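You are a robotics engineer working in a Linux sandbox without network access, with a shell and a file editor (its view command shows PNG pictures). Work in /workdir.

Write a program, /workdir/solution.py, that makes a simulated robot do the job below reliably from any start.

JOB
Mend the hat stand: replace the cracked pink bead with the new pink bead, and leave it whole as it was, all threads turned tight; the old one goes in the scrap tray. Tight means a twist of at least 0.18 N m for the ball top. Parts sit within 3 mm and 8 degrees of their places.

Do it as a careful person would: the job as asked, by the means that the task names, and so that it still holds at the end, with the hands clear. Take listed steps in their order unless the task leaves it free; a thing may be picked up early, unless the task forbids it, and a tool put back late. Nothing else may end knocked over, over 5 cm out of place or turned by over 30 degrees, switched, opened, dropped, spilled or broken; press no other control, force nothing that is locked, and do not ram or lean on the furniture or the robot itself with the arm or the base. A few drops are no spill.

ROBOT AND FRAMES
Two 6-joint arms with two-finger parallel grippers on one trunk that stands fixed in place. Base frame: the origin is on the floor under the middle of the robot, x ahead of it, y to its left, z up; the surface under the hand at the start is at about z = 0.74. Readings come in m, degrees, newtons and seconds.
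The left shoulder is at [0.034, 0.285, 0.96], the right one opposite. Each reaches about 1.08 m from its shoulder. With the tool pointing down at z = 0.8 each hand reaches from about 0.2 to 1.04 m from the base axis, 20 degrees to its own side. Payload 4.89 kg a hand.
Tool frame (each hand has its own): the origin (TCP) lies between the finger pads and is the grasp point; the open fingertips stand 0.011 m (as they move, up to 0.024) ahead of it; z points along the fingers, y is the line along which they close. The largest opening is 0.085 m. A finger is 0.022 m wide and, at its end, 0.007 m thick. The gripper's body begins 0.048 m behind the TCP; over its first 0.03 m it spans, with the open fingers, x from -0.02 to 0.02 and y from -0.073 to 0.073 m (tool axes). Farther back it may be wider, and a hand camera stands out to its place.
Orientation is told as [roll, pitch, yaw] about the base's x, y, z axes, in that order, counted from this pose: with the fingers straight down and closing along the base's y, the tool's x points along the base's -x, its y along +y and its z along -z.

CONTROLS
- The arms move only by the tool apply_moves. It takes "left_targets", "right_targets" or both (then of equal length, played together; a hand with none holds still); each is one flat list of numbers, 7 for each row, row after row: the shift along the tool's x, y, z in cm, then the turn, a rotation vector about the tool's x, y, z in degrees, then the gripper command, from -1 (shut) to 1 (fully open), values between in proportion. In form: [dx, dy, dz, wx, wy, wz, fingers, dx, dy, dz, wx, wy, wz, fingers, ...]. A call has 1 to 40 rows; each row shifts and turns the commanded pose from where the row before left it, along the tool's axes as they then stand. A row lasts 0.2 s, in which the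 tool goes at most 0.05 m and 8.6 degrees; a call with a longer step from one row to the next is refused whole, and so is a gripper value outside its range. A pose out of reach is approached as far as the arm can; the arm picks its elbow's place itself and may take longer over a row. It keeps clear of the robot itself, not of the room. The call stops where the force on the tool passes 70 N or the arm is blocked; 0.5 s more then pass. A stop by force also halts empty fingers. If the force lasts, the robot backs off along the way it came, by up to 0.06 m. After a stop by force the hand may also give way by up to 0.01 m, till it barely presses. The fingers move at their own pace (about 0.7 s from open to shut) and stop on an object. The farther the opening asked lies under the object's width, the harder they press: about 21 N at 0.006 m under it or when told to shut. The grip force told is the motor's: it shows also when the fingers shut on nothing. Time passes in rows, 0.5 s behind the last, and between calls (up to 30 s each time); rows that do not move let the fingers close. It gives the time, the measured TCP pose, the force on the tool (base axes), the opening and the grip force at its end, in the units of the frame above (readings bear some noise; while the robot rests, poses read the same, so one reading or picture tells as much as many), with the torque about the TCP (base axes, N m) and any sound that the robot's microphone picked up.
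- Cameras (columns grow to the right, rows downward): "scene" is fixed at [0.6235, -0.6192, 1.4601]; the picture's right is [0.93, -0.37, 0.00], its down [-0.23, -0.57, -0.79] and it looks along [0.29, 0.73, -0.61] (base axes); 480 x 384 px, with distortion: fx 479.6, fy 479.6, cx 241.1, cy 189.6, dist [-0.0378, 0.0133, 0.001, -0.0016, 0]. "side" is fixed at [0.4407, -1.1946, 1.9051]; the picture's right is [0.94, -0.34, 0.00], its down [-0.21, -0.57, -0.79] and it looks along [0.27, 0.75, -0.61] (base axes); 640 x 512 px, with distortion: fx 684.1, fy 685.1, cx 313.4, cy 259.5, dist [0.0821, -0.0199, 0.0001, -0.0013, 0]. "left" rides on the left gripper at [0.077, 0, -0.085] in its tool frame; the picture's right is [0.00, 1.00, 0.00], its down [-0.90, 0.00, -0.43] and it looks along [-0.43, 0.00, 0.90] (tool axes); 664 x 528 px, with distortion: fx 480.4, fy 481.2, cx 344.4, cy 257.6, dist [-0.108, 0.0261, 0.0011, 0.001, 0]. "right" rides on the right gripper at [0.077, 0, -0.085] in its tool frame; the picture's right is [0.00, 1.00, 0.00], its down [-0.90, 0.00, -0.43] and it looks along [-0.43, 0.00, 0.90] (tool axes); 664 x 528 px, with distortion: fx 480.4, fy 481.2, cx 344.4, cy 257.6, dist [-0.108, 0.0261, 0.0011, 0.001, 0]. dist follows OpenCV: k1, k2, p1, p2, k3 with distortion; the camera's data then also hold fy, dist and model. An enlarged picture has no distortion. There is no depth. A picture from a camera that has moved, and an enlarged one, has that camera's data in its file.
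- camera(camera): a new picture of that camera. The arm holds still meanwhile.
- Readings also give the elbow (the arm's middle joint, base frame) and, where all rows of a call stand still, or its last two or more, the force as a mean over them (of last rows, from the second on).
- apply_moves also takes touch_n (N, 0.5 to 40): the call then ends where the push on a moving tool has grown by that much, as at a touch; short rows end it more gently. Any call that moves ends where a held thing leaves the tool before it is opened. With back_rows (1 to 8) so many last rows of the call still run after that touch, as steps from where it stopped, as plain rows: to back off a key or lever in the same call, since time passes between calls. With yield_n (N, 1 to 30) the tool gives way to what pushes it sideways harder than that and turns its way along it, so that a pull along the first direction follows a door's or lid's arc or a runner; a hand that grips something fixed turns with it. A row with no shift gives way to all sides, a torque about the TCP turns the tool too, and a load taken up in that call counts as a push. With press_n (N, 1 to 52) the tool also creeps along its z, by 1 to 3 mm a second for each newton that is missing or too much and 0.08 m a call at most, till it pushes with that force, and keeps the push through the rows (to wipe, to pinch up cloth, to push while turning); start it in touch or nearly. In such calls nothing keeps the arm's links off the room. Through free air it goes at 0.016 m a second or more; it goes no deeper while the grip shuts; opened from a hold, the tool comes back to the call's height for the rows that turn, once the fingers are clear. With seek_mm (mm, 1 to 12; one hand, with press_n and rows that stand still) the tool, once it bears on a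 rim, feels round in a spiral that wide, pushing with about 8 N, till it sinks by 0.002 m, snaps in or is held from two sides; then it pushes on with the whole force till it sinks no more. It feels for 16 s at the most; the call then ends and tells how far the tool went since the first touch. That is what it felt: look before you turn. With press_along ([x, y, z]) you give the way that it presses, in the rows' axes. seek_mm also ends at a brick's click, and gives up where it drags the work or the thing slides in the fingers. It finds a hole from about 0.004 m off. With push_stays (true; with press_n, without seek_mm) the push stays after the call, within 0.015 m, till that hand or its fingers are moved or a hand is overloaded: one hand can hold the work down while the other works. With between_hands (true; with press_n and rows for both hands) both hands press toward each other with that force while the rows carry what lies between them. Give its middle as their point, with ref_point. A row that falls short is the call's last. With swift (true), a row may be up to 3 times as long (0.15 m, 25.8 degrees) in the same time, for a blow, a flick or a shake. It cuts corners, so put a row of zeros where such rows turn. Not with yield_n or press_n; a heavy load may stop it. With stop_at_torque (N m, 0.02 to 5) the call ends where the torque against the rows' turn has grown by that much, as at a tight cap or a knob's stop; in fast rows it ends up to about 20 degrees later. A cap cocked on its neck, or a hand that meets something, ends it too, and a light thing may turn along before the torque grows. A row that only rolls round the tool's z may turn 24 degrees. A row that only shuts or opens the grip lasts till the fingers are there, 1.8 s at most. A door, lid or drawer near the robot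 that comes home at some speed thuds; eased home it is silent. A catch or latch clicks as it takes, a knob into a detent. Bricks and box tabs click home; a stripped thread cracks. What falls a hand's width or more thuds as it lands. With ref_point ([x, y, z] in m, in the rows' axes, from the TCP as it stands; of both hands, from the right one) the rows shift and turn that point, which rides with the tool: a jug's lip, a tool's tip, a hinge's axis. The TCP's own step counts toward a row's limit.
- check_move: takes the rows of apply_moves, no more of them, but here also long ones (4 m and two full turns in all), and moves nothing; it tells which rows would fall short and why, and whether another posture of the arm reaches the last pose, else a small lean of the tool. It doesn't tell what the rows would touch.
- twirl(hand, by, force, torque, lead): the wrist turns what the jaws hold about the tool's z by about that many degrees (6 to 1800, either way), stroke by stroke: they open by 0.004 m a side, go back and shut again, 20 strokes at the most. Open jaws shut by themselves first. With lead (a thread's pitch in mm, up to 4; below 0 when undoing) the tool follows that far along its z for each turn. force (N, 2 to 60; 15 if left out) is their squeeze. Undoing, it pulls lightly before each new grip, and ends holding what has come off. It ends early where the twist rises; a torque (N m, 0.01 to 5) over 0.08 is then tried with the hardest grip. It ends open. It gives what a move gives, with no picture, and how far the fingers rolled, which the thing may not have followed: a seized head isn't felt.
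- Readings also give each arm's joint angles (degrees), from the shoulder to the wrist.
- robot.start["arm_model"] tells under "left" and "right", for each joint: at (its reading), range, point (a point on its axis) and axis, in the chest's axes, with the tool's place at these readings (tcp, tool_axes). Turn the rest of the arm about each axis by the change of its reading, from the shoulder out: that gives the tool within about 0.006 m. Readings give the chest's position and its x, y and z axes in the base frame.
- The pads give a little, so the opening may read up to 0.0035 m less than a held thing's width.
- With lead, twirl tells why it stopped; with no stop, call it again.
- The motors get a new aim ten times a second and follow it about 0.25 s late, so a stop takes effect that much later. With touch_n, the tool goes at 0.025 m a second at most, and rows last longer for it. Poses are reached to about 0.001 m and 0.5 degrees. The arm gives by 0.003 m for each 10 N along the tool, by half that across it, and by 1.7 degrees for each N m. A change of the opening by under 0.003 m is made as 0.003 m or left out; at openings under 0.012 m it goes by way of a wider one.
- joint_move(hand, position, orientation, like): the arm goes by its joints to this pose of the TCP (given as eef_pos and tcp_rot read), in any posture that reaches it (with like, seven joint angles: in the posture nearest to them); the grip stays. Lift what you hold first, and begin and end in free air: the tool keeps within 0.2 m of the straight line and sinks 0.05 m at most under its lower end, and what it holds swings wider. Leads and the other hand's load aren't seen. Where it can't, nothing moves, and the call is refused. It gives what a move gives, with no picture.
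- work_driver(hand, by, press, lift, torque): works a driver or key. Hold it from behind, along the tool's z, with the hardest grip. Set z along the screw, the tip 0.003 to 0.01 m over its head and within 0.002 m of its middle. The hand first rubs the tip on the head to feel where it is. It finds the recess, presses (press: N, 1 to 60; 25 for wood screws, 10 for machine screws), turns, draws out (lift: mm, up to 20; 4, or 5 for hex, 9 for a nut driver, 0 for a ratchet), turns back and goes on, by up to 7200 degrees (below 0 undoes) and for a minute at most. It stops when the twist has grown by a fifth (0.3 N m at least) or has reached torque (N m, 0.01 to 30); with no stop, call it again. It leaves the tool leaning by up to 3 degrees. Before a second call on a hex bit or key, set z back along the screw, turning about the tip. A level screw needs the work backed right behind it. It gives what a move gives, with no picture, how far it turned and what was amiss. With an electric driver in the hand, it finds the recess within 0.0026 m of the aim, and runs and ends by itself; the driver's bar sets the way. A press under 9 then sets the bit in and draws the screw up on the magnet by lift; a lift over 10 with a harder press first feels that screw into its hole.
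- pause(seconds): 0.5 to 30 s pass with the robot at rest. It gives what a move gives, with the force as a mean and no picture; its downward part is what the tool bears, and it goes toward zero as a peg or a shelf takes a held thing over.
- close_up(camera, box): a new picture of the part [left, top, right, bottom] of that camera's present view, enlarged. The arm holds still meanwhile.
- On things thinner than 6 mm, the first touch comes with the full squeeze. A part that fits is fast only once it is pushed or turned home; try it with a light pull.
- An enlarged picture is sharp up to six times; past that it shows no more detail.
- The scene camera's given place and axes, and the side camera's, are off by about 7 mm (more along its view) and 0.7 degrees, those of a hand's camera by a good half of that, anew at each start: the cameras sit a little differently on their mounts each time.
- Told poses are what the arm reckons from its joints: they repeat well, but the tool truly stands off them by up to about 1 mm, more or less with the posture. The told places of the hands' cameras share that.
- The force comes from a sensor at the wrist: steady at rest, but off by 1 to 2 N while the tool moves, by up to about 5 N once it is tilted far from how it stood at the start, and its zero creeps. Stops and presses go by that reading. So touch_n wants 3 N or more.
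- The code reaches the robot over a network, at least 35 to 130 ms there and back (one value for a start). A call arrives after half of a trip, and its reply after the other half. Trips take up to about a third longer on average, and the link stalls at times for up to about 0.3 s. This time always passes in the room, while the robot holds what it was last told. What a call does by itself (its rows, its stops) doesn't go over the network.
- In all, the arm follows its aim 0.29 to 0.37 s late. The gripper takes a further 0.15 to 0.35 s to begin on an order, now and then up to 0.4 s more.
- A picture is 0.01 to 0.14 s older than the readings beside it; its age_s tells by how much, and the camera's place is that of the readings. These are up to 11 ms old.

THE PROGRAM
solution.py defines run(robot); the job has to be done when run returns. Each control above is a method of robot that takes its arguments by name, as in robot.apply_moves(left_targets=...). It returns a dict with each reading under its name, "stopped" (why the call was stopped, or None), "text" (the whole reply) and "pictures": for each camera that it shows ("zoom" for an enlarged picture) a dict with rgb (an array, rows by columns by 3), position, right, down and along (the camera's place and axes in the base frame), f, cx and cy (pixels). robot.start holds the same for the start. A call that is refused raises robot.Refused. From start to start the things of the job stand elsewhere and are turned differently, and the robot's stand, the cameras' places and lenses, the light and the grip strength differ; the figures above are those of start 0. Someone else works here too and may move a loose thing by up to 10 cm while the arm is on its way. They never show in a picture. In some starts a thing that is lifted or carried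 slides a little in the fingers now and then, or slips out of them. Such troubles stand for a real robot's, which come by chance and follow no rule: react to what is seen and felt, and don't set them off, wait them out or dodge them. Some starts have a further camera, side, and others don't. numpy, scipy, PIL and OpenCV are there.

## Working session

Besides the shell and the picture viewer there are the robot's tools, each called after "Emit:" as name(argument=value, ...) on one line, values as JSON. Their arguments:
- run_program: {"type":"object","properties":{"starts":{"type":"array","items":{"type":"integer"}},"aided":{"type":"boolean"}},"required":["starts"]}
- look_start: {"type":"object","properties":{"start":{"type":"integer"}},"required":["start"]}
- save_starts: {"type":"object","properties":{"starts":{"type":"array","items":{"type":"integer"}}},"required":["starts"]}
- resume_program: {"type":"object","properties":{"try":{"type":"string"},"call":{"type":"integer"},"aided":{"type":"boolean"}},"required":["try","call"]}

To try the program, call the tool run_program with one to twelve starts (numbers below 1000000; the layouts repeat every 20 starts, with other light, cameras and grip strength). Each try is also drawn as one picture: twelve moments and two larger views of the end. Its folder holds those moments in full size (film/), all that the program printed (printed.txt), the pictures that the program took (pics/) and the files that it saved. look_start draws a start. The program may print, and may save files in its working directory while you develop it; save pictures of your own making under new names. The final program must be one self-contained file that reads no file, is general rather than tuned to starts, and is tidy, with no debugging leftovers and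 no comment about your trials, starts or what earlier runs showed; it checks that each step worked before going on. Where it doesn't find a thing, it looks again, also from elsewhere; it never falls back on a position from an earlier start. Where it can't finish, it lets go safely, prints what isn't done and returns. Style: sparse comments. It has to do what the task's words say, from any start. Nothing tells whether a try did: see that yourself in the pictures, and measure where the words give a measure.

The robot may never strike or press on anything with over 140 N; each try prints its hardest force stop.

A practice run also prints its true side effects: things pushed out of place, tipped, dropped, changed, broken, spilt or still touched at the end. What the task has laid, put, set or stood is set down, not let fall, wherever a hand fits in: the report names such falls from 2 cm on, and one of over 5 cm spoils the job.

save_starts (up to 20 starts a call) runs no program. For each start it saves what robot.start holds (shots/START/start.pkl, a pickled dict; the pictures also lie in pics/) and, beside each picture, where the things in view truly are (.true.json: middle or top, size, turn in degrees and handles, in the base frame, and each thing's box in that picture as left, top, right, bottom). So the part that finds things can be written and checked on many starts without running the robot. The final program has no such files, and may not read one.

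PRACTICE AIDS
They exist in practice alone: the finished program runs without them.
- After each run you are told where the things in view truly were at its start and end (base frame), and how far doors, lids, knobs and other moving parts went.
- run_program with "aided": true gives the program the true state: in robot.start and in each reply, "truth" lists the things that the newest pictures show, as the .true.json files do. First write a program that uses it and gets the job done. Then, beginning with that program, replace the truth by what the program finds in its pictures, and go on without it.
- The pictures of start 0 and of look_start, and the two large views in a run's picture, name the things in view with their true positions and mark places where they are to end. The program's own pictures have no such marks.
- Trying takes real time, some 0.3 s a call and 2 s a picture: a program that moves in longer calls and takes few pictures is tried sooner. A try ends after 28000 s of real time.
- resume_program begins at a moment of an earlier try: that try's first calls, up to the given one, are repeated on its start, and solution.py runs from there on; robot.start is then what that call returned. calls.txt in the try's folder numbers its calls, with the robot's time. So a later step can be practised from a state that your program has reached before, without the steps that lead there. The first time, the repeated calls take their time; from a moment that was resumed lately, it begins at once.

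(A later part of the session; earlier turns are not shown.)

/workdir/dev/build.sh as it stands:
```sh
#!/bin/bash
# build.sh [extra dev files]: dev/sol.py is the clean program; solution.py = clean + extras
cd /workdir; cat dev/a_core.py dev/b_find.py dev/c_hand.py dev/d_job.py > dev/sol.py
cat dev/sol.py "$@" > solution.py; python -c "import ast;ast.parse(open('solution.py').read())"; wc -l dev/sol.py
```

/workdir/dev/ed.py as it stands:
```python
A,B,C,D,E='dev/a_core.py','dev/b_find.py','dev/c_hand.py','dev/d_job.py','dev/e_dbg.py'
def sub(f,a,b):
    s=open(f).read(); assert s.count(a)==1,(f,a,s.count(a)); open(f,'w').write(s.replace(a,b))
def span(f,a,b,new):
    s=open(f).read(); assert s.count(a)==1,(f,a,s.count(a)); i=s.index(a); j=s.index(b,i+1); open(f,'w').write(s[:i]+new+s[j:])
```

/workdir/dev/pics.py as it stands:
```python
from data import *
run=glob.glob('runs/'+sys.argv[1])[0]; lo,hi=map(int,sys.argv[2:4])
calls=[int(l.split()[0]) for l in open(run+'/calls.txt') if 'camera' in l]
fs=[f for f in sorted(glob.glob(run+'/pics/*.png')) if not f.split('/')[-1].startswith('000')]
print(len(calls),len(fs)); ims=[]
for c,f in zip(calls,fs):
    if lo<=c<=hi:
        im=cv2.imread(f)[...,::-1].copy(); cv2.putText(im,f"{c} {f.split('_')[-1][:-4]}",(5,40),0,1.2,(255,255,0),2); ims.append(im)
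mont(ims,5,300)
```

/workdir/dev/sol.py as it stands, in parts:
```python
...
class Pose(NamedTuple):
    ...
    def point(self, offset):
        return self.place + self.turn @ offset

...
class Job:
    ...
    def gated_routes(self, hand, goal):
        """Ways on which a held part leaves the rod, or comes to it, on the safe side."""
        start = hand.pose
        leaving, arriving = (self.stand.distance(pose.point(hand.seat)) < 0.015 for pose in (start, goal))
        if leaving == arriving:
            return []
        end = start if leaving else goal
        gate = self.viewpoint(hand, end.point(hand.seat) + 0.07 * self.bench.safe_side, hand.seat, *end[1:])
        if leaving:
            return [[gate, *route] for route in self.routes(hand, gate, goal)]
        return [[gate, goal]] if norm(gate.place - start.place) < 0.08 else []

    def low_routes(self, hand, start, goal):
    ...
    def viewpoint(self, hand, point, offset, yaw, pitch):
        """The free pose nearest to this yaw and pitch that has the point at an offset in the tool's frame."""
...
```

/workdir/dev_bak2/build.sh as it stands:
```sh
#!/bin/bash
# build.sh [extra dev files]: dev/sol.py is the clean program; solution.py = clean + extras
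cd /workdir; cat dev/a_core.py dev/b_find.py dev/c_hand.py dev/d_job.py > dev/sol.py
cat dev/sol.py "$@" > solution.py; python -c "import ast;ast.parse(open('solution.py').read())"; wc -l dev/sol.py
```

```bash
cd /workdir && python - <<'EOF'
import sys; sys.path.insert(0,'dev')
from ed import *
sub(D,'''        gate = self.viewpoint(hand, end.point(hand.seat) + 0.07 * self.bench.safe_side, hand.seat, *end[1:])
''','''        try:
            gate = self.viewpoint(hand, end.point(hand.seat) + 0.07 * self.bench.safe_side, hand.seat, *end[1:])
        except Setback:
            return []
''')
EOF
sed -i 's/^DROPS, WEIGHTS = .*/DROPS, WEIGHTS = 2, [0.35, 0.2, 0.25, 0.2]/' dev/f_drop.py; dev/build.sh dev/e_dbg.py dev/f_drop.py
```

```text
1596 dev/sol.py
```

Emit:
run_program(starts=[124,126,130,135,151,154,156,157], aided=true)

```text
start 124: the program ran to its end; ended at 879 s after 533 calls; force stops 0; side effects: hs ball on the floor; picture: runs/034_start124/film.png
truly, at the start (base frame, m): hat stand foot middle [0.889, -0.099, 0.835], turned -100.0 degrees; white bead middle [0.889, -0.099, 0.785], turned -100.0 degrees; yellow bead middle [0.889, -0.099, 0.821], turned -100.0 degrees; pink bead middle [0.769, -0.117, 0.767], turned 58.0 degrees; teal bead middle [0.889, -0.099, 0.893], turned -100.0 degrees; ball top middle [0.889, -0.099, 0.937], turned -100.0 degrees; cracked pink bead middle [0.889, -0.099, 0.857], turned -100.0 degrees; scrap top [0.813, -0.296, 0.753], turned -92.0 degrees
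truly, at the end (base frame, m): 
[393] DROP ball top [856.9 -37.4 966.8]
[394] Setback: the ball top slipped out of the fingers
[429] Setback: cannot see the ball top
[463] Setback: cannot see the ball top
[497] Setback: cannot see the ball top
[531] Setback: cannot see the ball top
[533] Not done: the ball top is not screwed back on
[533] end 879 tight T None

start 126: the program ran to its end; ended at 1458 s after 921 calls; force stops 0; side effects: none; picture: runs/034_start126/film.png
truly, at the start (base frame, m): hat stand foot middle [0.88, 0.088, 0.835], turned -102.0 degrees; white bead middle [0.88, 0.088, 0.785], turned -102.0 degrees; yellow bead middle [0.88, 0.088, 0.821], turned -102.0 degrees; pink bead middle [0.864, 0.321, 0.767], turned -89.0 degrees; teal bead middle [0.88, 0.088, 0.893], turned -102.0 degrees; ball top middle [0.88, 0.088, 0.937], turned -102.0 degrees; cracked pink bead middle [0.88, 0.088, 0.857], turned -102.0 degrees; scrap top [0.825, -0.097, 0.753], turned -83.0 degrees
truly, at the end (base frame, m): hat stand foot middle [0.879, 0.087, 0.835], turned -113.0 degrees; white bead middle [0.879, 0.087, 0.785], turned -115.0 degrees; yellow bead middle [0.879, 0.087, 0.821], turned -115.0 degrees; pink bead middle [0.879, 0.087, 0.857], turned -64.0 degrees; teal bead middle [0.879, 0.087, 0.893], turned -166.0 degrees; ball top middle [0.879, 0.087, 0.937], turned 154.0 degrees; cracked pink bead middle [0.817, -0.141, 0.771], turned -102.0 degrees; scrap top [0.82, -0.14, 0.753], turned -85.0 degrees
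[291] Setback: the teal bead slipped out of the fingers
[340] Setback: the new pink bead slipped out of the fingers
[398] DROP teal bead [754.7  -5.  785.2]
[399] Setback: the teal bead slipped out of the fingers
[482] DROP ball top [848.4 -20.6 819.5]
[483] Setback: the ball top slipped out of the fingers
[607] Setback: the thread of the ball top does not take
[921] The hat stand is mended.
[921] end 1458 tight T 0.36

start 130: the program ran to its end; ended at 695 s after 435 calls; force stops 0; side effects: none; picture: runs/034_start130/film.png
truly, at the start (base frame, m): hat stand foot middle [0.793, -0.07, 0.835], turned -59.0 degrees; white bead middle [0.793, -0.07, 0.785], turned -59.0 degrees; yellow bead middle [0.793, -0.07, 0.821], turned -59.0 degrees; pink bead middle [0.837, 0.153, 0.767], turned 23.0 degrees; teal bead middle [0.793, -0.07, 0.893], turned -59.0 degrees; ball top middle [0.793, -0.07, 0.937], turned -59.0 degrees; cracked pink bead middle [0.793, -0.07, 0.857], turned -59.0 degrees; scrap top [0.754, -0.217, 0.753], turned -94.0 degrees; scrap tray middle [0.754, -0.217, 0.761], turned -94.0 degrees
truly, at the end (base frame, m): hat stand foot middle [0.793, -0.071, 0.835], turned -59.0 degrees; white bead middle [0.793, -0.071, 0.785], turned -59.0 degrees; yellow bead middle [0.793, -0.071, 0.821], turned -59.0 degrees; pink bead middle [0.793, -0.071, 0.857], turned -53.0 degrees; teal bead middle [0.793, -0.07, 0.893], turned -70.0 degrees; ball top middle [0.793, -0.071, 0.937], turned -48.0 degrees; cracked pink bead middle [0.752, -0.217, 0.771], turned -63.0 degrees; scrap top [0.754, -0.217, 0.753], turned -94.0 degrees
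[226] Setback: the teal bead slipped out of the fingers
[247] Setback: the teal bead slipped out of the fingers
[435] The hat stand is mended.
[435] end 695 tight T 0.34

start 135: the program ran to its end; ended at 677 s after 424 calls; force stops 0; side effects: none; picture: runs/034_start135/film.png
truly, at the start (base frame, m): hat stand foot middle [0.807, -0.011, 0.835], turned -84.0 degrees; white bead middle [0.807, -0.011, 0.785], turned -84.0 degrees; yellow bead middle [0.807, -0.011, 0.821], turned -84.0 degrees; pink bead middle [0.824, 0.099, 0.767], turned -145.0 degrees; teal bead middle [0.807, -0.011, 0.893], turned -84.0 degrees; ball top middle [0.807, -0.011, 0.937], turned -84.0 degrees; cracked pink bead middle [0.807, -0.011, 0.857], turned -84.0 degrees; scrap top [0.794, -0.159, 0.753], turned -87.0 degrees; scrap tray middle [0.794, -0.159, 0.761], turned -87.0 degrees
truly, at the end (base frame, m): hat stand foot middle [0.808, -0.01, 0.835], turned -83.0 degrees; white bead middle [0.807, -0.01, 0.785], turned -83.0 degrees; yellow bead middle [0.807, -0.01, 0.821], turned -83.0 degrees; pink bead middle [0.808, -0.01, 0.857], turned -144.0 degrees; teal bead middle [0.808, -0.01, 0.893], turned -67.0 degrees; ball top middle [0.808, -0.01, 0.937], turned 147.0 degrees; cracked pink bead middle [0.793, -0.159, 0.771], turned -81.0 degrees; scrap top [0.794, -0.159, 0.753], turned -87.0 degrees
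[231] Setback: the teal bead is not between the fingers
[424] The hat stand is mended.
[424] end 677 tight T 0.31

start 151: the program ran to its end; ended at 207 s after 156 calls; force stops 0; side effects: none; picture: runs/034_start151/film.png
truly, at the start (base frame, m): hat stand foot middle [0.844, 0.053, 0.835], turned -75.0 degrees; white bead middle [0.844, 0.053, 0.785], turned -75.0 degrees; yellow bead middle [0.844, 0.053, 0.821], turned -75.0 degrees; pink bead middle [0.873, 0.216, 0.767], turned 104.0 degrees; teal bead middle [0.844, 0.053, 0.893], turned -75.0 degrees; ball top middle [0.844, 0.053, 0.937], turned -75.0 degrees; cracked pink bead middle [0.844, 0.053, 0.857], turned -75.0 degrees; scrap top [0.876, -0.083, 0.753], turned -149.0 degrees
truly, at the end (base frame, m): hat stand foot middle [0.778, 0.055, 0.835], turned -123.0 degrees; white bead middle [0.778, 0.055, 0.785], turned -123.0 degrees; yellow bead middle [0.778, 0.055, 0.821], turned -123.0 degrees; pink bead middle [0.873, 0.216, 0.767], turned 104.0 degrees; teal bead middle [0.778, 0.055, 0.893], turned -123.0 degrees; ball top middle [0.778, 0.055, 0.937], turned -122.0 degrees; cracked pink bead middle [0.778, 0.055, 0.857], turned -123.0 degrees; scrap top [0.876, -0.083, 0.753], turned -149.0 degrees
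[39] Setback: the ball top is not between the fingers
[67] Setback: the ball top is not between the fingers
[95] Setback: the ball top is not between the fingers
[121] Setback: the ball top is not between the fingers
[152] Setback: the ball top is not between the fingers
[156] Not done: the cracked bead is not in the scrap tray; the new bead is not on the stand; the ball top is not screwed back on
[156] end 207 tight T None

start 154: the program ran to its end; ended at 784 s after 488 calls; force stops 0; side effects: none; picture: runs/034_start154/film.png
truly, at the start (base frame, m): hat stand foot middle [0.876, 0.102, 0.835], turned -83.0 degrees; white bead middle [0.876, 0.102, 0.785], turned -83.0 degrees; yellow bead middle [0.876, 0.102, 0.821], turned -83.0 degrees; pink bead middle [0.787, 0.252, 0.767], turned -176.0 degrees; teal bead middle [0.876, 0.102, 0.893], turned -83.0 degrees; ball top middle [0.876, 0.102, 0.937], turned -83.0 degrees; cracked pink bead middle [0.876, 0.102, 0.857], turned -83.0 degrees; scrap top [0.857, -0.056, 0.753], turned -94.0 degrees; scrap tray middle [0.857, -0.056, 0.761], turned -94.0 degrees
truly, at the end (base frame, m): hat stand foot middle [0.875, 0.105, 0.835], turned -81.0 degrees; white bead middle [0.875, 0.105, 0.785], turned -81.0 degrees; yellow bead middle [0.875, 0.105, 0.821], turned -81.0 degrees; pink bead middle [0.875, 0.105, 0.857], turned 53.0 degrees; teal bead middle [0.875, 0.104, 0.893], turned -47.0 degrees; ball top middle [0.875, 0.105, 0.937], turned 159.0 degrees; cracked pink bead middle [0.856, -0.057, 0.771], turned -79.0 degrees; scrap top [0.857, -0.056, 0.753], turned -94.0 degrees
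[206] DROP new pink bead [827.9 223.  824. ]
[207] Setback: the new pink bead slipped out of the fingers
[279] Setback: the teal bead is not between the fingers
[302] Setback: the teal bead slipped out of the fingers
[488] The hat stand is mended.
[488] end 784 tight T 0.47

start 156: the program ran to its end; ended at 697 s after 427 calls; force stops 0; side effects: none; picture: runs/034_start156/film.png
truly, at the start (base frame, m): hat stand foot middle [0.908, 0.192, 0.835], turned -102.0 degrees; white bead middle [0.908, 0.192, 0.785], turned -102.0 degrees; yellow bead middle [0.908, 0.192, 0.821], turned -102.0 degrees; pink bead middle [0.989, 0.302, 0.767], turned 135.0 degrees; teal bead middle [0.908, 0.192, 0.893], turned -102.0 degrees; ball top middle [0.908, 0.192, 0.937], turned -102.0 degrees; cracked pink bead middle [0.908, 0.192, 0.857], turned -102.0 degrees; scrap top [0.865, -0.043, 0.753], turned -97.0 degrees
truly, at the end (base frame, m): hat stand foot middle [0.909, 0.194, 0.835], turned -105.0 degrees; white bead middle [0.909, 0.194, 0.785], turned -105.0 degrees; yellow bead middle [0.909, 0.194, 0.821], turned -105.0 degrees; pink bead middle [0.909, 0.193, 0.857], turned -120.0 degrees; teal bead middle [0.91, 0.194, 0.893], turned -85.0 degrees; ball top middle [0.909, 0.194, 0.937], turned 16.0 degrees; cracked pink bead middle [0.865, -0.044, 0.771], turned -119.0 degrees; scrap top [0.865, -0.043, 0.753], turned -97.0 degrees
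[427] The hat stand is mended.
[427] end 697 tight T 0.4

start 157: the program ran to its end; ended at 680 s after 410 calls; force stops 0; side effects: none; picture: runs/034_start157/film.png
truly, at the start (base frame, m): hat stand foot middle [0.861, -0.058, 0.835], turned -90.0 degrees; white bead middle [0.861, -0.058, 0.785], turned -90.0 degrees; yellow bead middle [0.861, -0.058, 0.821], turned -90.0 degrees; pink bead middle [0.844, 0.225, 0.767], turned -150.0 degrees; teal bead middle [0.861, -0.058, 0.893], turned -90.0 degrees; ball top middle [0.861, -0.058, 0.937], turned -90.0 degrees; cracked pink bead middle [0.861, -0.058, 0.857], turned -90.0 degrees; scrap top [0.865, -0.202, 0.753], turned -93.0 degrees; scrap tray middle [0.865, -0.202, 0.761], turned -93.0 degrees
truly, at the end (base frame, m): hat stand foot middle [0.862, -0.061, 0.835], turned -91.0 degrees; white bead middle [0.862, -0.061, 0.785], turned -90.0 degrees; yellow bead middle [0.862, -0.061, 0.821], turned -90.0 degrees; pink bead middle [0.862, -0.061, 0.857], turned 161.0 degrees; teal bead middle [0.862, -0.061, 0.893], turned -118.0 degrees; ball top middle [0.862, -0.061, 0.937], turned -91.0 degrees; cracked pink bead middle [0.856, -0.202, 0.771], turned -89.0 degrees; scrap top [0.875, -0.203, 0.753], turned -93.0 degrees
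[410] The hat stand is mended.
[410] end 680 tight T 0.38
```

```bash
cd /workdir && head -40 runs/034_start151/log.txt | cut -c1-210; python dev/pics.py 034_start151 0 70
```

```text
[0 t=0 r=0] PLAN {'cracked pink bead': 1, 'teal bead': 1}
[3 t=3 r=3] calib left False [ 76.6   0.1 -84.5]
[6 t=6 r=5] calib left False [ 76.6   0.1 -84.5]
[9 t=9 r=8] calib left False [ 76.6   0.1 -84.5]
[12 t=12 r=11] calib right True [ 78.5  -0.5 -89.5]
[12 t=12 r=11] == find_missing
[15 t=14 r=15]   put hat stand [833.9  63.  754.1] s0.90 ax[0.0, 0.0, 1.0]  err[-10.1  10. ] tilt0
[15 t=14 r=15]   put scrap tray [865.1 -71.9 754.1] s0.91 ax[-0.86, -0.51, 0.0] 
[15 t=14 r=15]   put new pink bead [860.7 227.2 774.4] s0.81 ax[-0.0, -0.0, 1.0]  err[-12.3  11.2   7.4] tilt0
[18 t=18 r=19] == take_ball_off
[21 t=23 r=24]   put hat stand [830.9  59.7 754.5] s0.97 ax[0.0, 0.0, 1.0]  err[-13.1   6.7] tilt0
[25 t=29 r=29]     spot ball top tool[-6.4 -0.5 -5.9] at[837.4  57.7 948.1] s0.87 tilt0.0 err[-6.6  4.7 11.1] tilt0 w0.0692 F[-0.5  1.2 -0.2]
[30 t=34 r=32]     spot ball top tool[ 0.  -0.1  0.3] at[837.2  57.5 948.1] s0.81 tilt0.0 err[-6.8  4.5 11.1] tilt0 w0.0692 F[-0.2  0.8 -1.1]
[33 t=38 r=36]     spot ball top tool[14.8 -0.8 -0.2] at[848.3  47.7 948.5] s0.75 tilt0.0 err[ 4.3 -5.3 11.5] tilt0 w0.0692 F[-0.5  0.8 -0.3]
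[36 t=41 r=40]     spot ball top tool[-0.6  0.   0.1] at[837.4  57.5 948.1] s0.82 tilt0.0 err[-6.6  4.5 11.1] tilt0 w0.0692 F[-0.7  0.2 -0.8]
[39 t=45 r=47]     spot ball top None w0.0696 F[ 0.3 -1.9  0.6]
[39 t=45 r=47] Setback: the ball top is not between the fingers
[39 t=45 r=47] ^^^ setback
[39 t=45 r=47] == recover
[42 t=50 r=58] == take_ball_off
[45 t=58 r=64]   put hat stand [799.9  46.  754.9] s0.66 ax[0.0, 0.0, 1.0]  err[-13.1   7. ] tilt0
[48 t=61 r=67]   put hat stand [799.6  46.5 755.6] s0.74 ax[0.0, 0.0, 1.0]  err[-13.4   7.5] tilt0
[52 t=67 r=72]     spot ball top tool[-7.2 -0.2  1.7] at[806.7  43.8 948.1] s0.88 tilt0.0 err[-6.3  4.8 11.1] tilt0 w0.0692 F[-0.6  0.5 -0.3]
[58 t=73 r=76]     spot ball top tool[ 0.  -0.1  0.3] at[806.4  43.9 948.2] s0.75 tilt0.0 err[-6.6  4.9 11.2] tilt0 w0.0692 F[-0.7  1.4 -0.6]
[61 t=76 r=80]     spot ball top tool[14.6 -0.9 -0.5] at[817.   33.7 948.6] s0.83 tilt0.0 err[ 4.  -5.3 11.6] tilt0 w0.0692 F[-1.   0.9 -0.6]
[64 t=80 r=83]     spot ball top tool[ 0.2  0.1 -0.1] at[806.3  43.9 948.3] s0.79 tilt0.0 err[-6.7  4.9 11.3] tilt0 w0.0692 F[-0.4 -0.1 -0.6]
[67 t=84 r=87]     spot ball top None w0.0692 F[-0.3  0.5 -0.8]
[67 t=84 r=87] Setback: the ball top is not between the fingers
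[67 t=84 r=87] ^^^ setback
[67 t=84 r=87] == recover
[70 t=89 r=90] == take_ball_off
[73 t=95 r=95]   put hat stand [799.2  46.5 755.7] s0.70 ax[0.0, 0.0, 1.0]  err[-13.8   7.5] tilt0
[77 t=102 r=99]     spot ball top tool[-7.  -0.6 -0.2] at[806.6  43.6 947.9] s0.84 tilt0.0 err[-6.4  4.6 10.9] tilt0 w0.0692 F[-0.3  1.3 -0.2]
[83 t=108 r=104]     spot ball top tool[ 0.6  0.6 -0.8] at[806.5  43.9 948.1] s0.79 tilt0.0 err[-6.5  4.9 11.1] tilt0 w0.0692 F[-0.2  1.2  0. ]
[90 t=116 r=109]     spot ball top tool[15.  -0.4 -0.2] at[817.2  33.4 948.8] s0.78 tilt0.0 err[ 4.2 -5.6 11.8] tilt0 w0.0692 F[-0.3 -0.1  0. ]
[95 t=122 r=121]     spot ball top None w0.0696 F[ 0.2 -0.9  1.4]
[95 t=122 r=121] Setback: the ball top is not between the fingers
[95 t=122 r=121] ^^^ setback
[95 t=122 r=121] == recover
[98 t=127 r=132] == take_ball_off
37 37
```

View /workdir/my/a.png

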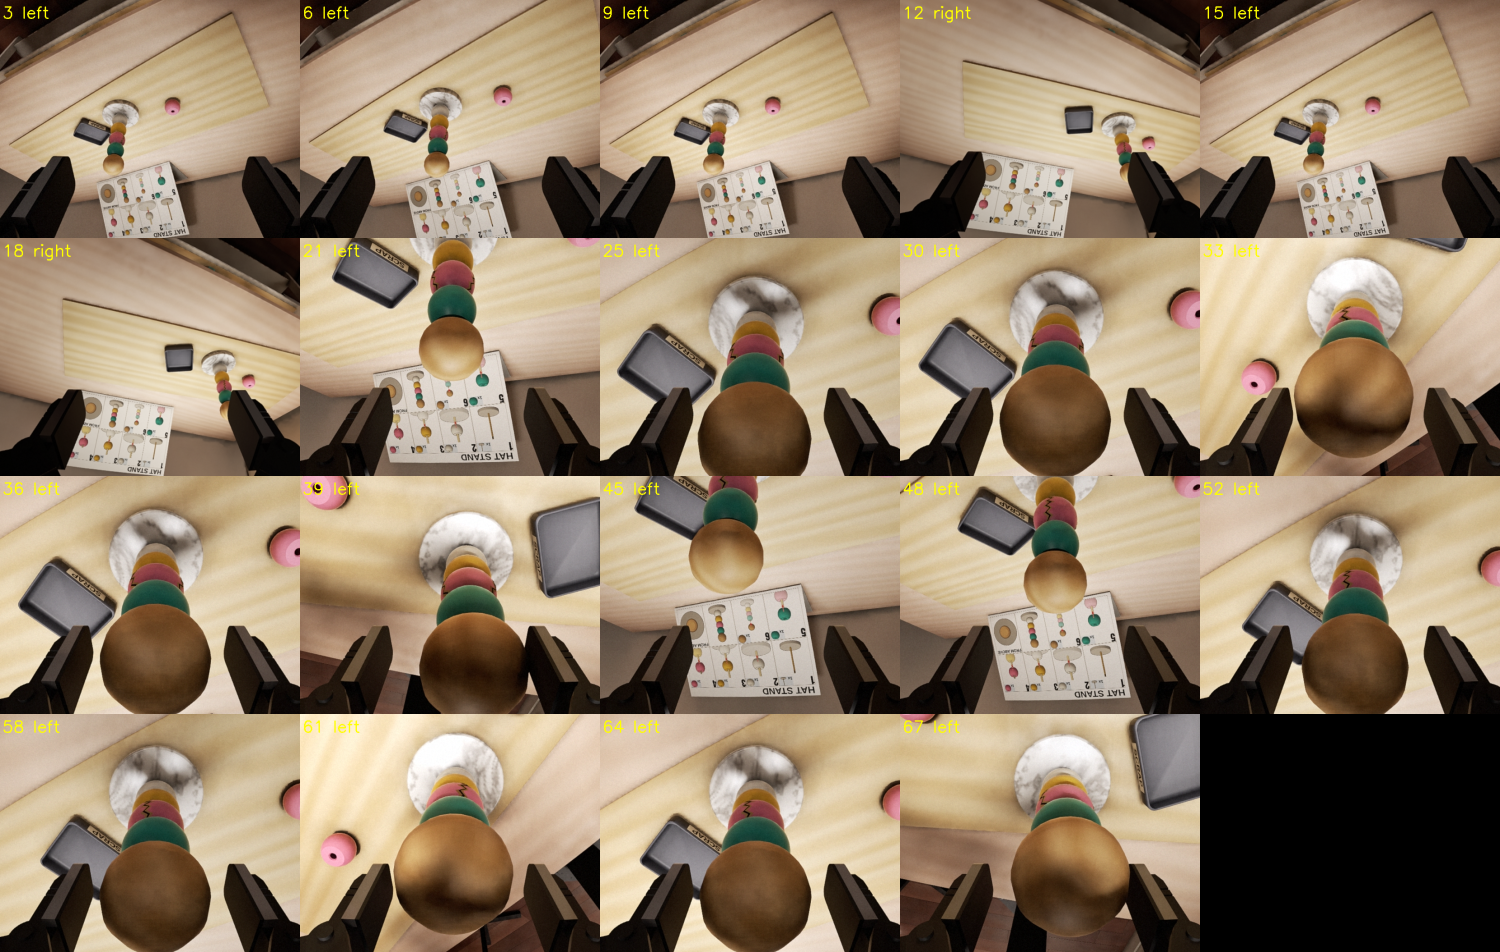

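```bash
cd /workdir && ls && cat dev/build.sh && wc -l dev/*.py && cat dev/a_core.py
```

```text
dev
dev_bak1
dev_bak2
dev_bak3
my
pics
runs
shots
solution.py
start0
#!/bin/bash
# build.sh [extra dev files]: dev/sol.py is the clean program; solution.py = clean + extras
cd /workdir; cat dev/a_core.py dev/b_find.py dev/c_hand.py dev/d_job.py > dev/sol.py
cat dev/sol.py "$@" > solution.py; python -c "import ast;ast.parse(open('solution.py').read())"; wc -l dev/sol.py
   227 dev/a_core.py
   458 dev/b_find.py
   255 dev/c_hand.py
   656 dev/d_job.py
    38 dev/data.py
    84 dev/e_dbg.py
     5 dev/ed.py
    21 dev/f_drop.py
    24 dev/fake.py
    20 dev/g_drop.py
    49 dev/lib0.py
    79 dev/lib1.py
     9 dev/mont.py
    18 dev/p1.py
    25 dev/p2.py
    24 dev/p3.py
    23 dev/p4.py
   132 dev/p5.py
    14 dev/p6.py
     9 dev/pics.py
  1596 dev/sol.py
    11 dev/t1.py
    18 dev/t10.py
    15 dev/t11.py
    14 dev/t12.py
    22 dev/t13.py
    16 dev/t14.py
     9 dev/t15.py
    42 dev/t16.py
    16 dev/t2.py
     9 dev/t3.py
    14 dev/t4.py
    15 dev/t5.py
    16 dev/t6.py
    11 dev/t7.py
     9 dev/t8.py
    14 dev/t9.py
    52 dev/t_ba.py
    12 dev/t_board.py
    23 dev/t_close.py
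    33 dev/t_col.py
    17 dev/t_f2.py
    43 dev/t_f3.py
    36 dev/t_fing.py
    12 dev/t_pink.py
    18 dev/t_prof.py
    22 dev/t_shape.py
    30 dev/t_shape2.py
    17 dev/t_surv.py
    10 dev/t_told.py
    11 dev/t_told2.py
    50 dev/v0.py
    21 dev/x1.py
  4424 total
"""Mend the hat stand: swap its cracked pink bead for the new one and screw the ball top tight again."""
import itertools
from typing import NamedTuple

import cv2
import numpy as np
from scipy.ndimage import gaussian_filter1d
from scipy.spatial.distance import cdist
from scipy.spatial.transform import Rotation

UP = np.array([0.0, 0.0, 1.0])
TOOL_DOWN = np.diag([-1.0, 1.0, -1.0])

# Turned shapes as rings of (height, radius) about their middle, in metres.
BEAD = np.array([(0.018 * h, np.sqrt(0.02305 ** 2 - (0.0169 * h) ** 2)) for h in np.linspace(-1, 1, 13)])
BALL = np.array([(h, np.sqrt(0.0275 ** 2 - h ** 2)) for h in 0.0275 * np.sin(np.linspace(-1.197, 1.197, 41))])
ROD = np.array([(-0.15, 0.004), (-0.001, 0.004), (0.0, 0.003)])
FOOT_RADIUS, FOOT_HEIGHT, ROD_HEIGHT = 0.057, 0.018, 0.172
TRAY_HALF, TRAY_HEIGHT, TRAY_FLOOR = np.array([0.0535, 0.0435]), 0.025, 0.004
BOARD_THICKNESS = 0.009
THREAD_LEAD, THREAD_LENGTH = 0.00125, 0.008
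TIGHT = 0.25
CARRY_HEIGHT = 0.02
MOST_SETBACKS, MOST_SECONDS = 20, 3000

# The stretch of table that is searched, at about the height of the work board.
TABLE_MIDDLE, TABLE_REACH = np.array([0.74, 0.0, 0.749]), (0.33, 0.7)

YAWS, PITCHES = np.arange(-170, 171, 10), np.arange(-35, 56, 5)
STILL = [0.0] * 6


class Setback(Exception):
    """A step went wrong; a fresh look and another try may mend it."""


def norm(v):
    return np.linalg.norm(v, axis=-1)


def unit(v):
    return v / np.maximum(norm(v), 1e-12)[..., None]


def wrap(angle):
    return (angle + 180) % 360 - 180


def heading(angle):
    return np.array([np.cos(np.radians(angle)), np.sin(np.radians(angle)), 0.0])


def bearing(v):
    return np.degrees(np.arctan2(v[..., 1], v[..., 0]))


def dot(a, b):
    return (a * b).sum(-1)


def degrees_of(cosine):
    return np.degrees(np.arccos(np.clip(cosine, -1, 1)))


def orient(yaw, pitch=0.0, roll=0.0):
    angles = np.stack(np.broadcast_arrays(roll, pitch, yaw), -1)
    return Rotation.from_euler("xyz", angles, degrees=True).as_matrix() @ TOOL_DOWN


def spin(vector):
    return Rotation.from_rotvec(vector).as_matrix()


def circle(axis, count):
    """Unit vectors all round an axis, or round each of many axes."""
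    first = unit(np.cross(axis, [0.13, 0.99, 0.05]))[..., None, :]
    angles = np.linspace(0, 2 * np.pi, count, endpoint=False)[:, None]
    return np.cos(angles) * first + np.sin(angles) * np.cross(axis[..., None, :], first)


def sample(image, uv):
    flat = np.asarray(uv, np.float32).reshape(-1, 2)
    padded = np.resize(flat, (len(flat) // 1024 + 1, 1024, 2))
    values = cv2.remap(image, padded, None, cv2.INTER_LINEAR, borderMode=cv2.BORDER_REPLICATE)
    return values.reshape(-1, *image.shape[2:])[:len(flat)].reshape(np.shape(uv)[:-1] + image.shape[2:])


class View:
    """A picture with its camera's place, and a mask of what the robot's own hand hides.

    A hand's camera is calibrated on the fingers, so what error it has left is a lean about the tcp.
    """

    def __init__(self, picture, eye=None, axes=None, tcp=None):
        self.tcp = tcp
        self.rgb = cv2.GaussianBlur(picture["rgb"].astype(np.float32), (0, 0), 0.6)
        self.eye = np.array(picture["position"] if eye is None else eye, float)
        self.axes = np.array([picture[k] for k in ("right", "down", "along")] if axes is None else axes, float)
        self.focal = np.array([picture["f"], picture.get("fy", picture["f"])])
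        self.middle = np.array([picture["cx"], picture["cy"]])
        self.dist = np.array(picture.get("dist", np.zeros(5)), float)
        self.open = np.zeros(self.rgb.shape[:2], np.float32)
        self.open[3:-3, 3:-3] = 1
        self.tone = np.log(self.rgb + 10)
        self.red, self.blue = (self.tone[..., k] - self.tone[..., 1] for k in (0, 2))

    def colour(self, name):
        """How well each pixel fits a colour, from 0 to 1."""
        red, blue = self.red, self.blue
        excess = {"pink": np.minimum(red + blue - 0.14, red - 0.1), "teal": -red - 0.08,
                  "yellow": -blue - 1.5 * red - 0.25,
                  "wood": np.minimum(np.minimum(red - blue - 0.2, 0.2 - red - blue), 2.2 * red + blue + 0.3),
                  "grey": np.minimum(np.minimum(blue + 0.24, 0.3 - np.abs(red)),
                                     0.5 * (np.median(self.tone[..., 1]) - 0.1 - self.tone[..., 1]))}[name]
        return np.clip(excess / 0.08, 0, 1) * self.open

    def project(self, points):
        q = (points - self.eye) @ self.axes.T
        x, y = (np.clip(q[..., k] / np.maximum(q[..., 2], 1e-3), -1.5, 1.5) for k in (0, 1))
        k1, k2, p1, p2, _ = self.dist
        r2 = x * x + y * y
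        gain = 1 + k1 * r2 + k2 * r2 * r2
        u = x * gain + 2 * p1 * x * y + p2 * (r2 + 2 * x * x)
        v = y * gain + p1 * (r2 + 2 * y * y) + 2 * p2 * x * y
        return np.stack([u, v], -1) * self.focal + self.middle

    def ray(self, uv):
        flat = ((np.asarray(uv, float) - self.middle) / self.focal).reshape(-1, 1, 2)
        xy = cv2.undistortPoints(flat, np.eye(3), self.dist).reshape(np.shape(uv))
        return unit(np.concatenate([xy, np.ones_like(xy[..., :1])], -1) @ self.axes)

    def shows(self, points):
        return sample(self.open, self.project(points)) > 0.5

    def hide(self, points):
        hull = cv2.convexHull(np.round(self.project(points)).astype(np.int32))
        cv2.fillConvexPoly(self.open, hull, 0)


def find_edges(image, uv, outward, span, rising=False):
    """The strongest edge across each contour point, and its contrast."""
    steps = np.arange(-span - 2, span + 2.01, 0.5)
    line = uv[:, None] + outward[:, None] * steps[:, None]
    aside = outward[:, None, ::-1] * [1, -1]
    profile = sum(sample(image, line + k * aside) for k in (-1.2, 0, 1.2)) / 3
    slope = gaussian_filter1d(profile, 2.0, axis=1, order=1, mode="nearest")
    power = slope.sum(-1) if rising else norm(slope)
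    level = norm(gaussian_filter1d(profile, 3.0, axis=1, mode="nearest")) + 40
    best = 4 + np.argmax((power / level * (1 - 0.5 * (steps / (span + 2)) ** 2))[:, 4:-4], axis=1)
    index = np.arange(len(uv))
    before, peak, after = (power[index, best + k] for k in (-1, 0, 1))
    shift = np.clip(0.5 * (before - after) / np.minimum(before - 2 * peak + after, -1e-9), -1, 1)
    return uv + outward * (steps[best] + 0.5 * shift)[:, None], peak / level[index, best]


def fit(views, contour, place, turn, leeway, spans, rising=False, near=1.0):
    """Shift and turn a model until its contour lies on the pictures' edges.

    contour(view, place, turn) gives points and the normals of their planes of sight; leeway is
    the doubt in the first place and turn. Returns place, turn and the share of the contour found.
    """
    moved, prior, share = np.zeros(6), np.diag(1 / np.square(leeway)), 0.0
    for span in spans:
        rows, gaps, contrasts = [], [], []
        for view in views:
            points, normals = contour(view, place, turn)
            seen = view.shows(points)
            if seen.sum() < 8:
                continue
            points, normals = points[seen], normals[seen]
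            uv = view.project(points)
            edges, contrast = find_edges(view.rgb, uv, unit(view.project(points + 1e-4 * normals) - uv), span, rising)
            scale = view.focal[0] / norm(points - view.eye)
            rows.append(np.c_[normals, np.cross(points - place, normals)] * scale[:, None])
            gaps.append((view.ray(edges) * normals).sum(1) * view.focal[0])
            contrasts.append(contrast)
        if not rows:
            return place, turn, 0.0
        rows, gaps, contrasts = (np.concatenate(a) for a in (rows, gaps, contrasts))
        step = np.zeros(6)
        for width in np.geomspace(span, max(span / 5, 0.6), 8):
            weights = np.clip(contrasts / 0.01, 0, 1) / (1 + ((gaps - rows @ step) / width) ** 2) ** 2 / width ** 2
            step = np.linalg.solve(rows.T * weights @ rows + prior, rows.T @ (weights * gaps) - prior @ moved)
        share = np.mean((np.abs(gaps - rows @ step) < near) & (contrasts > 0.004))
        place, turn, moved = place + step[:3], spin(step[3:]) @ turn, moved + step
    return place, turn, share


def silhouette(view, shape, centre, axis, count=64):
    """Outline of a convex turned shape, given as rings (height, radius)."""
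    far, sight = norm(centre - view.eye), unit(centre - view.eye)
    normals = across = circle(sight, count)
    for _ in range(3):
        along = normals @ axis
        radial = normals - np.outer(along, axis)
        extent = np.outer(along, shape[:, 0]) + np.outer(norm(radial), shape[:, 1])
        sine = np.minimum(extent.max(1, keepdims=True) / far, 0.9)
        normals = np.sqrt(1 - sine ** 2) * across - sine * sight
    rings = shape[extent.argmax(1)]
    return centre + rings[:, :1] * axis + rings[:, 1:] * unit(radial), normals


def lines(view, points, tangents):
    return points, unit(np.cross(tangents, points - view.eye))


def rim(view, centre, axis, radius, count):
    spokes = circle(axis, count)
    return lines(view, centre + radius * spokes, np.cross(axis, spokes))


def join(parts):
    return tuple(np.concatenate(a) for a in zip(*parts))


def finger_edges(view, place, turn, width):
    """Straight edges of the two open finger pads."""
    ends = [((-11.1, 0, 2), (-11.1, 0, -20), 12), ((-5, 0, 11.4), (6, 0, 11.4), 10),
            ((9.5, 1, 9.7), (9.5, 5, 9.7), 8), ((11, 6.3, 6), (11, 6.3, 2), 5)]
    parts = []
    for side, (first, last, count) in itertools.product((1, -1), ends):
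        local = (np.linspace(first, last, count) / 1000 + [0, width / 2, 0]) * [1, side, 1]
        points = place + local @ turn.T
        normals = lines(view, points, points[-1] - points[0])[1]
        inside = place + turn @ [0, side * (width / 2 + 0.003), -0.005]
        parts.append((points, normals * np.sign(normals @ (view.eye - inside))[:, None]))
    return join(parts)
```

```bash
cd /workdir && cat dev/c_hand.py
```

```text
class Pose(NamedTuple):
    """A tool pose, or an array of them. The yaw is not wrapped, since the wrist has end stops."""
    place: np.ndarray
    yaw: float
    pitch: float

    @property
    def turn(self):
        return orient(self.yaw, self.pitch)

    def point(self, offset):
        return self.place + self.turn @ offset

    def shifted(self, by):
        return self._replace(place=self.place + by)

    def back(self, length):
        return self.shifted(-length * self.turn[..., 2])

    def at(self, index):
        return Pose(*(field[index] for field in self))


def aimed(point, offset, yaw, pitch):
    """The pose that brings an offset in the tool's frame to a point."""
    return Pose(point - orient(yaw, pitch) @ offset, yaw, pitch)


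def between(start, end, step):
    count = max(norm(end.place - start.place) / step, np.hypot(end.yaw - start.yaw, end.pitch - start.pitch) / 7.5)
    return Pose(*(np.linspace(a, b, int(count) + 2) for a, b in zip(start, end)))


def fingertip(width):
    return 0.057 * np.sqrt(1 - (width / 0.114 - 0.1045) ** 2) - 0.0327


def gripper_balls(width):
    """The gripper and its camera as balls (x, y, z, radius) in the tool's frame."""
    pad, tip = width / 2, fingertip(width)
    finger = np.array([(x, pad + 0.0035, tip - 0.004, 0.004) for x in (-0.007, 0, 0.007)] + [
        (-0.005, pad + 0.007, tip - 0.015, 0.007), (0.005, pad + 0.007, tip - 0.015, 0.007),
        (0, pad + 0.011, tip - 0.032, 0.013), (0, pad + 0.014, -0.048, 0.02), (0, 0.03, -0.07, 0.022)])
    body = [(0, 0, -0.07, 0.022), (0, 0, -0.1, 0.04), (0, 0, -0.135, 0.045), (0, 0, -0.18, 0.045),
            (0, 0, -0.24, 0.07), (0.077, 0, -0.095, 0.03), (-0.055, 0, -0.105, 0.025)]
    return np.concatenate([finger, finger * [1, -1, 1, 1], body])


class Hand:
    """One arm with its gripper, its camera and the part it holds."""

    def __init__(self, robot, side, readings):
        self.robot, self.side, self.readings = robot, side, readings
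        self.sign = 1 if side == "left" else -1
        self.shoulder = np.add(readings["chest position"], readings["arm_model"][side]["point"][0])
        self.rest = Pose(np.array([0.52, 0.33 * self.sign, 1.18]), -25.0 * self.sign, -22.0)
        self.opening, self.load, self.seat, self.load_axis = 0.085, None, None, None
        self.idle_force, self.idle_torque = 0.0, 0.0
        picture = readings["pictures"][side]
        self.camera_axes = np.array([picture[k] for k in ("right", "down", "along")]) @ self.turn
        self.camera_eye = (picture["position"] - self.reading("eef_pos")) @ self.turn

    def reading(self, name):
        return np.array(self.readings[f"{self.side}_{name}"], float)

    @property
    def turn(self):
        roll, pitch, yaw = self.reading("tcp_rot")
        return orient(yaw, pitch, roll)

    @property
    def pose(self):
        _, pitch, yaw = self.reading("tcp_rot")
        pose = Pose(self.reading("eef_pos"), yaw, pitch)
        guess = bearing(self.arm(pose)[0]) + self.sign * self.reading("joint angles")[6]
        return pose._replace(yaw=guess + wrap(yaw - guess))

    @property
    def held(self):
        return self.reading("eef_pos") + self.turn @ self.seat

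    @property
    def push(self):
        return self.reading("force")[2] - self.idle_force

    @property
    def torque(self):
        return abs(self.reading("torque")[2] - self.idle_torque)

    def tare(self):
        self.idle_force, self.idle_torque = self.reading("force")[2], self.reading("torque")[2]

    def arm(self, pose):
        """The way the arm points, the axis of its wrist's second joint, and that joint's place."""
        along = pose.turn[..., 2]
        wrist = pose.place - 0.242 * along - self.shoulder
        angle = np.radians(bearing(wrist)) + self.sign * np.arcsin(0.134 / np.maximum(norm(wrist[..., :2]), 0.134))
        ahead = np.stack([np.cos(angle), np.sin(angle), 0 * angle], -1)
        link = unit(np.cross(along, np.cross(UP, ahead)))
        return ahead, link, wrist - 0.1 * link

    def azimuth(self, point):
        return bearing(self.arm(Pose(point, 0.0, 0.0))[0])

    def slack(self, pose):
        """How much farther the arm could stretch; negative where it cannot take the pose."""
        ahead, link, joint = self.arm(pose)
        roll = np.degrees(np.arctan2(-dot(pose.turn[..., 1], link), -dot(pose.turn[..., 0], link)))
        rough = pose.yaw - bearing(ahead)
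        stretch = np.hypot(dot(joint, ahead), joint[..., 2])
        return np.where((np.abs(rough + wrap(roll - rough)) < 172) & (stretch > 0.25), 0.808 - stretch, -1)

    def balls(self, poses, opening=None):
        """Gripper, wrist and forearm as balls for an array of poses: as they are, or empty at this opening."""
        local = gripper_balls(opening or max(self.opening, self.reading("width")))
        if self.load and not opening:
            local = np.concatenate([local, balls_at(self.seat, self.load.radius)])
        ahead, _, joint = self.arm(poses)
        forearm = joint + 0.134 * self.sign * np.cross(UP, ahead)
        links = self.shoulder + np.stack([joint, (joint + forearm) / 2, forearm, 0.87 * forearm, 0.74 * forearm], 1)
        middles = np.concatenate([poses.place[:, None] + local[:, :3] @ poses.turn.swapaxes(1, 2), links], 1)
        return np.dstack([middles, np.tile(np.r_[local[:, 3], [0.055] * 5], (len(middles), 1))])

    def call(self, name, **arguments):
        reply = getattr(self.robot, name)(**arguments)
        self.readings.update(reply)
        if self.load and not self.gripping():
            raise Setback(f"the {self.load.name} slipped out of the fingers")
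        return reply["stopped"]

    def gripping(self):
        return self.reading("width") > self.opening + 0.003

    def pause(self, seconds=0.5):
        self.call("pause", seconds=seconds)

    def send(self, rows, **stops):
        """Play rows of shifts and turns. True if one of the stops asked for ended them."""
        fingers = float(np.clip(self.opening / 0.0425 - 1, -1, 1))
        for first in range(0, len(rows), 40):
            targets = [float(x) for row in rows[first:first + 40] for x in (*row, fingers)]
            stopped = self.call("apply_moves", **{f"{self.side}_targets": targets}, **stops)
            if stopped and stops and ("as much as was asked" in stopped or "torque grew" in stopped):
                return True
            if stopped:
                raise Setback(f"the {self.side} arm stopped: {stopped}")
        return False

    def rows(self, route, step):
        rows, place, turn = [], self.reading("eef_pos"), self.turn
        for start, end in zip([self.pose, *route], route):
            path = between(start, end, step)
            for next_place, next_turn in zip(path.place[1:], path.turn[1:]):
                rows.append([*((next_place - place) @ turn * 100),
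                             *Rotation.from_matrix(turn.T @ next_turn).as_rotvec(degrees=True)])
                place, turn = next_place, next_turn
            rows.append(STILL)
        return rows

    def move(self, *route, step=0.035, **stops):
        return self.send(self.rows(route, step), **stops)

    def settle(self, goal, within=0.0003):
        for _ in range(4):
            pose = self.pose
            if norm(pose.place - goal.place) < within and np.hypot(pose.yaw - goal.yaw, pose.pitch - goal.pitch) < 1:
                return
            self.move(goal, step=0.01)
        if norm(self.pose.place - goal.place) > 0.002:
            raise Setback(f"the {self.side} hand does not get to its place")

    def nudge(self, shift):
        self.send([[*(shift @ self.turn * 100), 0, 0, 0]] + [STILL] * 3)

    def bear(self, force):
        """Press down on what is gripped with this force."""
        for _ in range(4):
            if abs(force - self.push) < 1.5:
                break
            self.nudge(UP * np.clip(0.00045 * (self.push - force), -0.004, 0.004))

    def twist(self, angle, rate, rise=0.0, pivot=np.zeros(3), **stops):
        """Turn about the upright line through a point in the tool's frame."""
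        count = max(1, int(np.ceil(abs(angle) / rate)))
        axis = UP @ self.turn if abs(self.pose.pitch) > 2 else -UP
        turn = axis * angle / count
        shift = pivot - spin(np.radians(turn)) @ pivot + axis * rise / count
        return self.send([[*(100 * shift), *turn]] * count + [STILL], **stops)

    def set_opening(self, opening):
        if abs(opening - self.opening) > 0.001:
            self.opening = opening
            self.send([STILL])

    def close_on(self, part):
        self.set_opening(2 * part.radius - 0.014)
        if abs(self.reading("width") - 2 * part.radius + 0.0015) > 0.004:
            raise Setback(f"the fingers did not close well on the {part.name}")

    def hold(self, part, found):
        self.load = part
        self.seat, self.load_axis = (found.place - self.reading("eef_pos")) @ self.turn, found.axis @ self.turn

    def let_go(self):
        part, self.load = self.load, None
        part.place, part.axis, part.lost, part.fell = self.held, self.turn @ self.load_axis, False, False
        self.set_opening(part.opening)

    def picture(self):
        self.pause()
        return self.robot.camera(camera=self.side)["pictures"][self.side]

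    def calibrate(self, pictures):
        """Find how the camera truly sits on the gripper, from the open fingers in its pictures."""
        mean = dict(pictures[0], rgb=np.mean([picture["rgb"] for picture in pictures], 0))
        place, turn, share = fit([View(mean, self.camera_eye, self.camera_axes)],
                                 lambda *args: finger_edges(*args, self.reading("width")), np.zeros(3), np.eye(3),
                                 [0.003] * 3 + [0.004] * 3, (35, 14, 6, 3), rising=True)
        if share > 0.7:
            self.camera_eye, self.camera_axes = (self.camera_eye - place) @ turn, self.camera_axes @ turn
        return share > 0.7

    def view(self, picture):
        tcp = self.reading("eef_pos")
        return View(picture, tcp + self.turn @ self.camera_eye, self.camera_axes @ self.turn.T, tcp)

    def look(self):
        """A fresh view; it also tells how the held part sits in the fingers."""
        view = self.view(self.picture())
        if self.load:
            found = self.spot(view, self.load, self.held, self.turn @ self.load_axis)
            if found:
                self.hold(self.load, found)
        return self.masked(view)

    def spot(self, view, part, place, axis):
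        """Measure a part that is between the fingers."""
        best = part.measure([view], place, axis, 0.08)
        if best.share < 0.75:
            slides = itertools.product(np.arange(-0.008, 0.009, 0.004), [0], np.arange(-0.004, 0.013, 0.004))
            best = best_of([best] + [part.measure([view], place + self.turn @ slide, axis, 0.15) for slide in slides])
        return best if best.share > 0.55 else None

    def masked(self, view):
        pad, tip = self.reading("width") / 2, fingertip(self.reading("width"))
        boxes = [((-0.012, 0.012), (pad - 0.001, pad + 0.008), (-0.03, tip + 0.001)),
                 ((-0.01, 0.01), (pad, pad + 0.016), (-0.04, tip - 0.012)),
                 ((-0.02, 0.02), (pad + 0.003, 0.08), (-0.06, tip - 0.035))]
        for side, box in itertools.product((1, -1), boxes):
            view.hide(self.reading("eef_pos") + (np.array(list(itertools.product(*box))) * [1, side, 1]) @ self.turn.T)
        if self.load:
            view.hide(self.held + 1.08 * self.load.radius * circle(unit(self.held - view.eye), 24))
        return view
```

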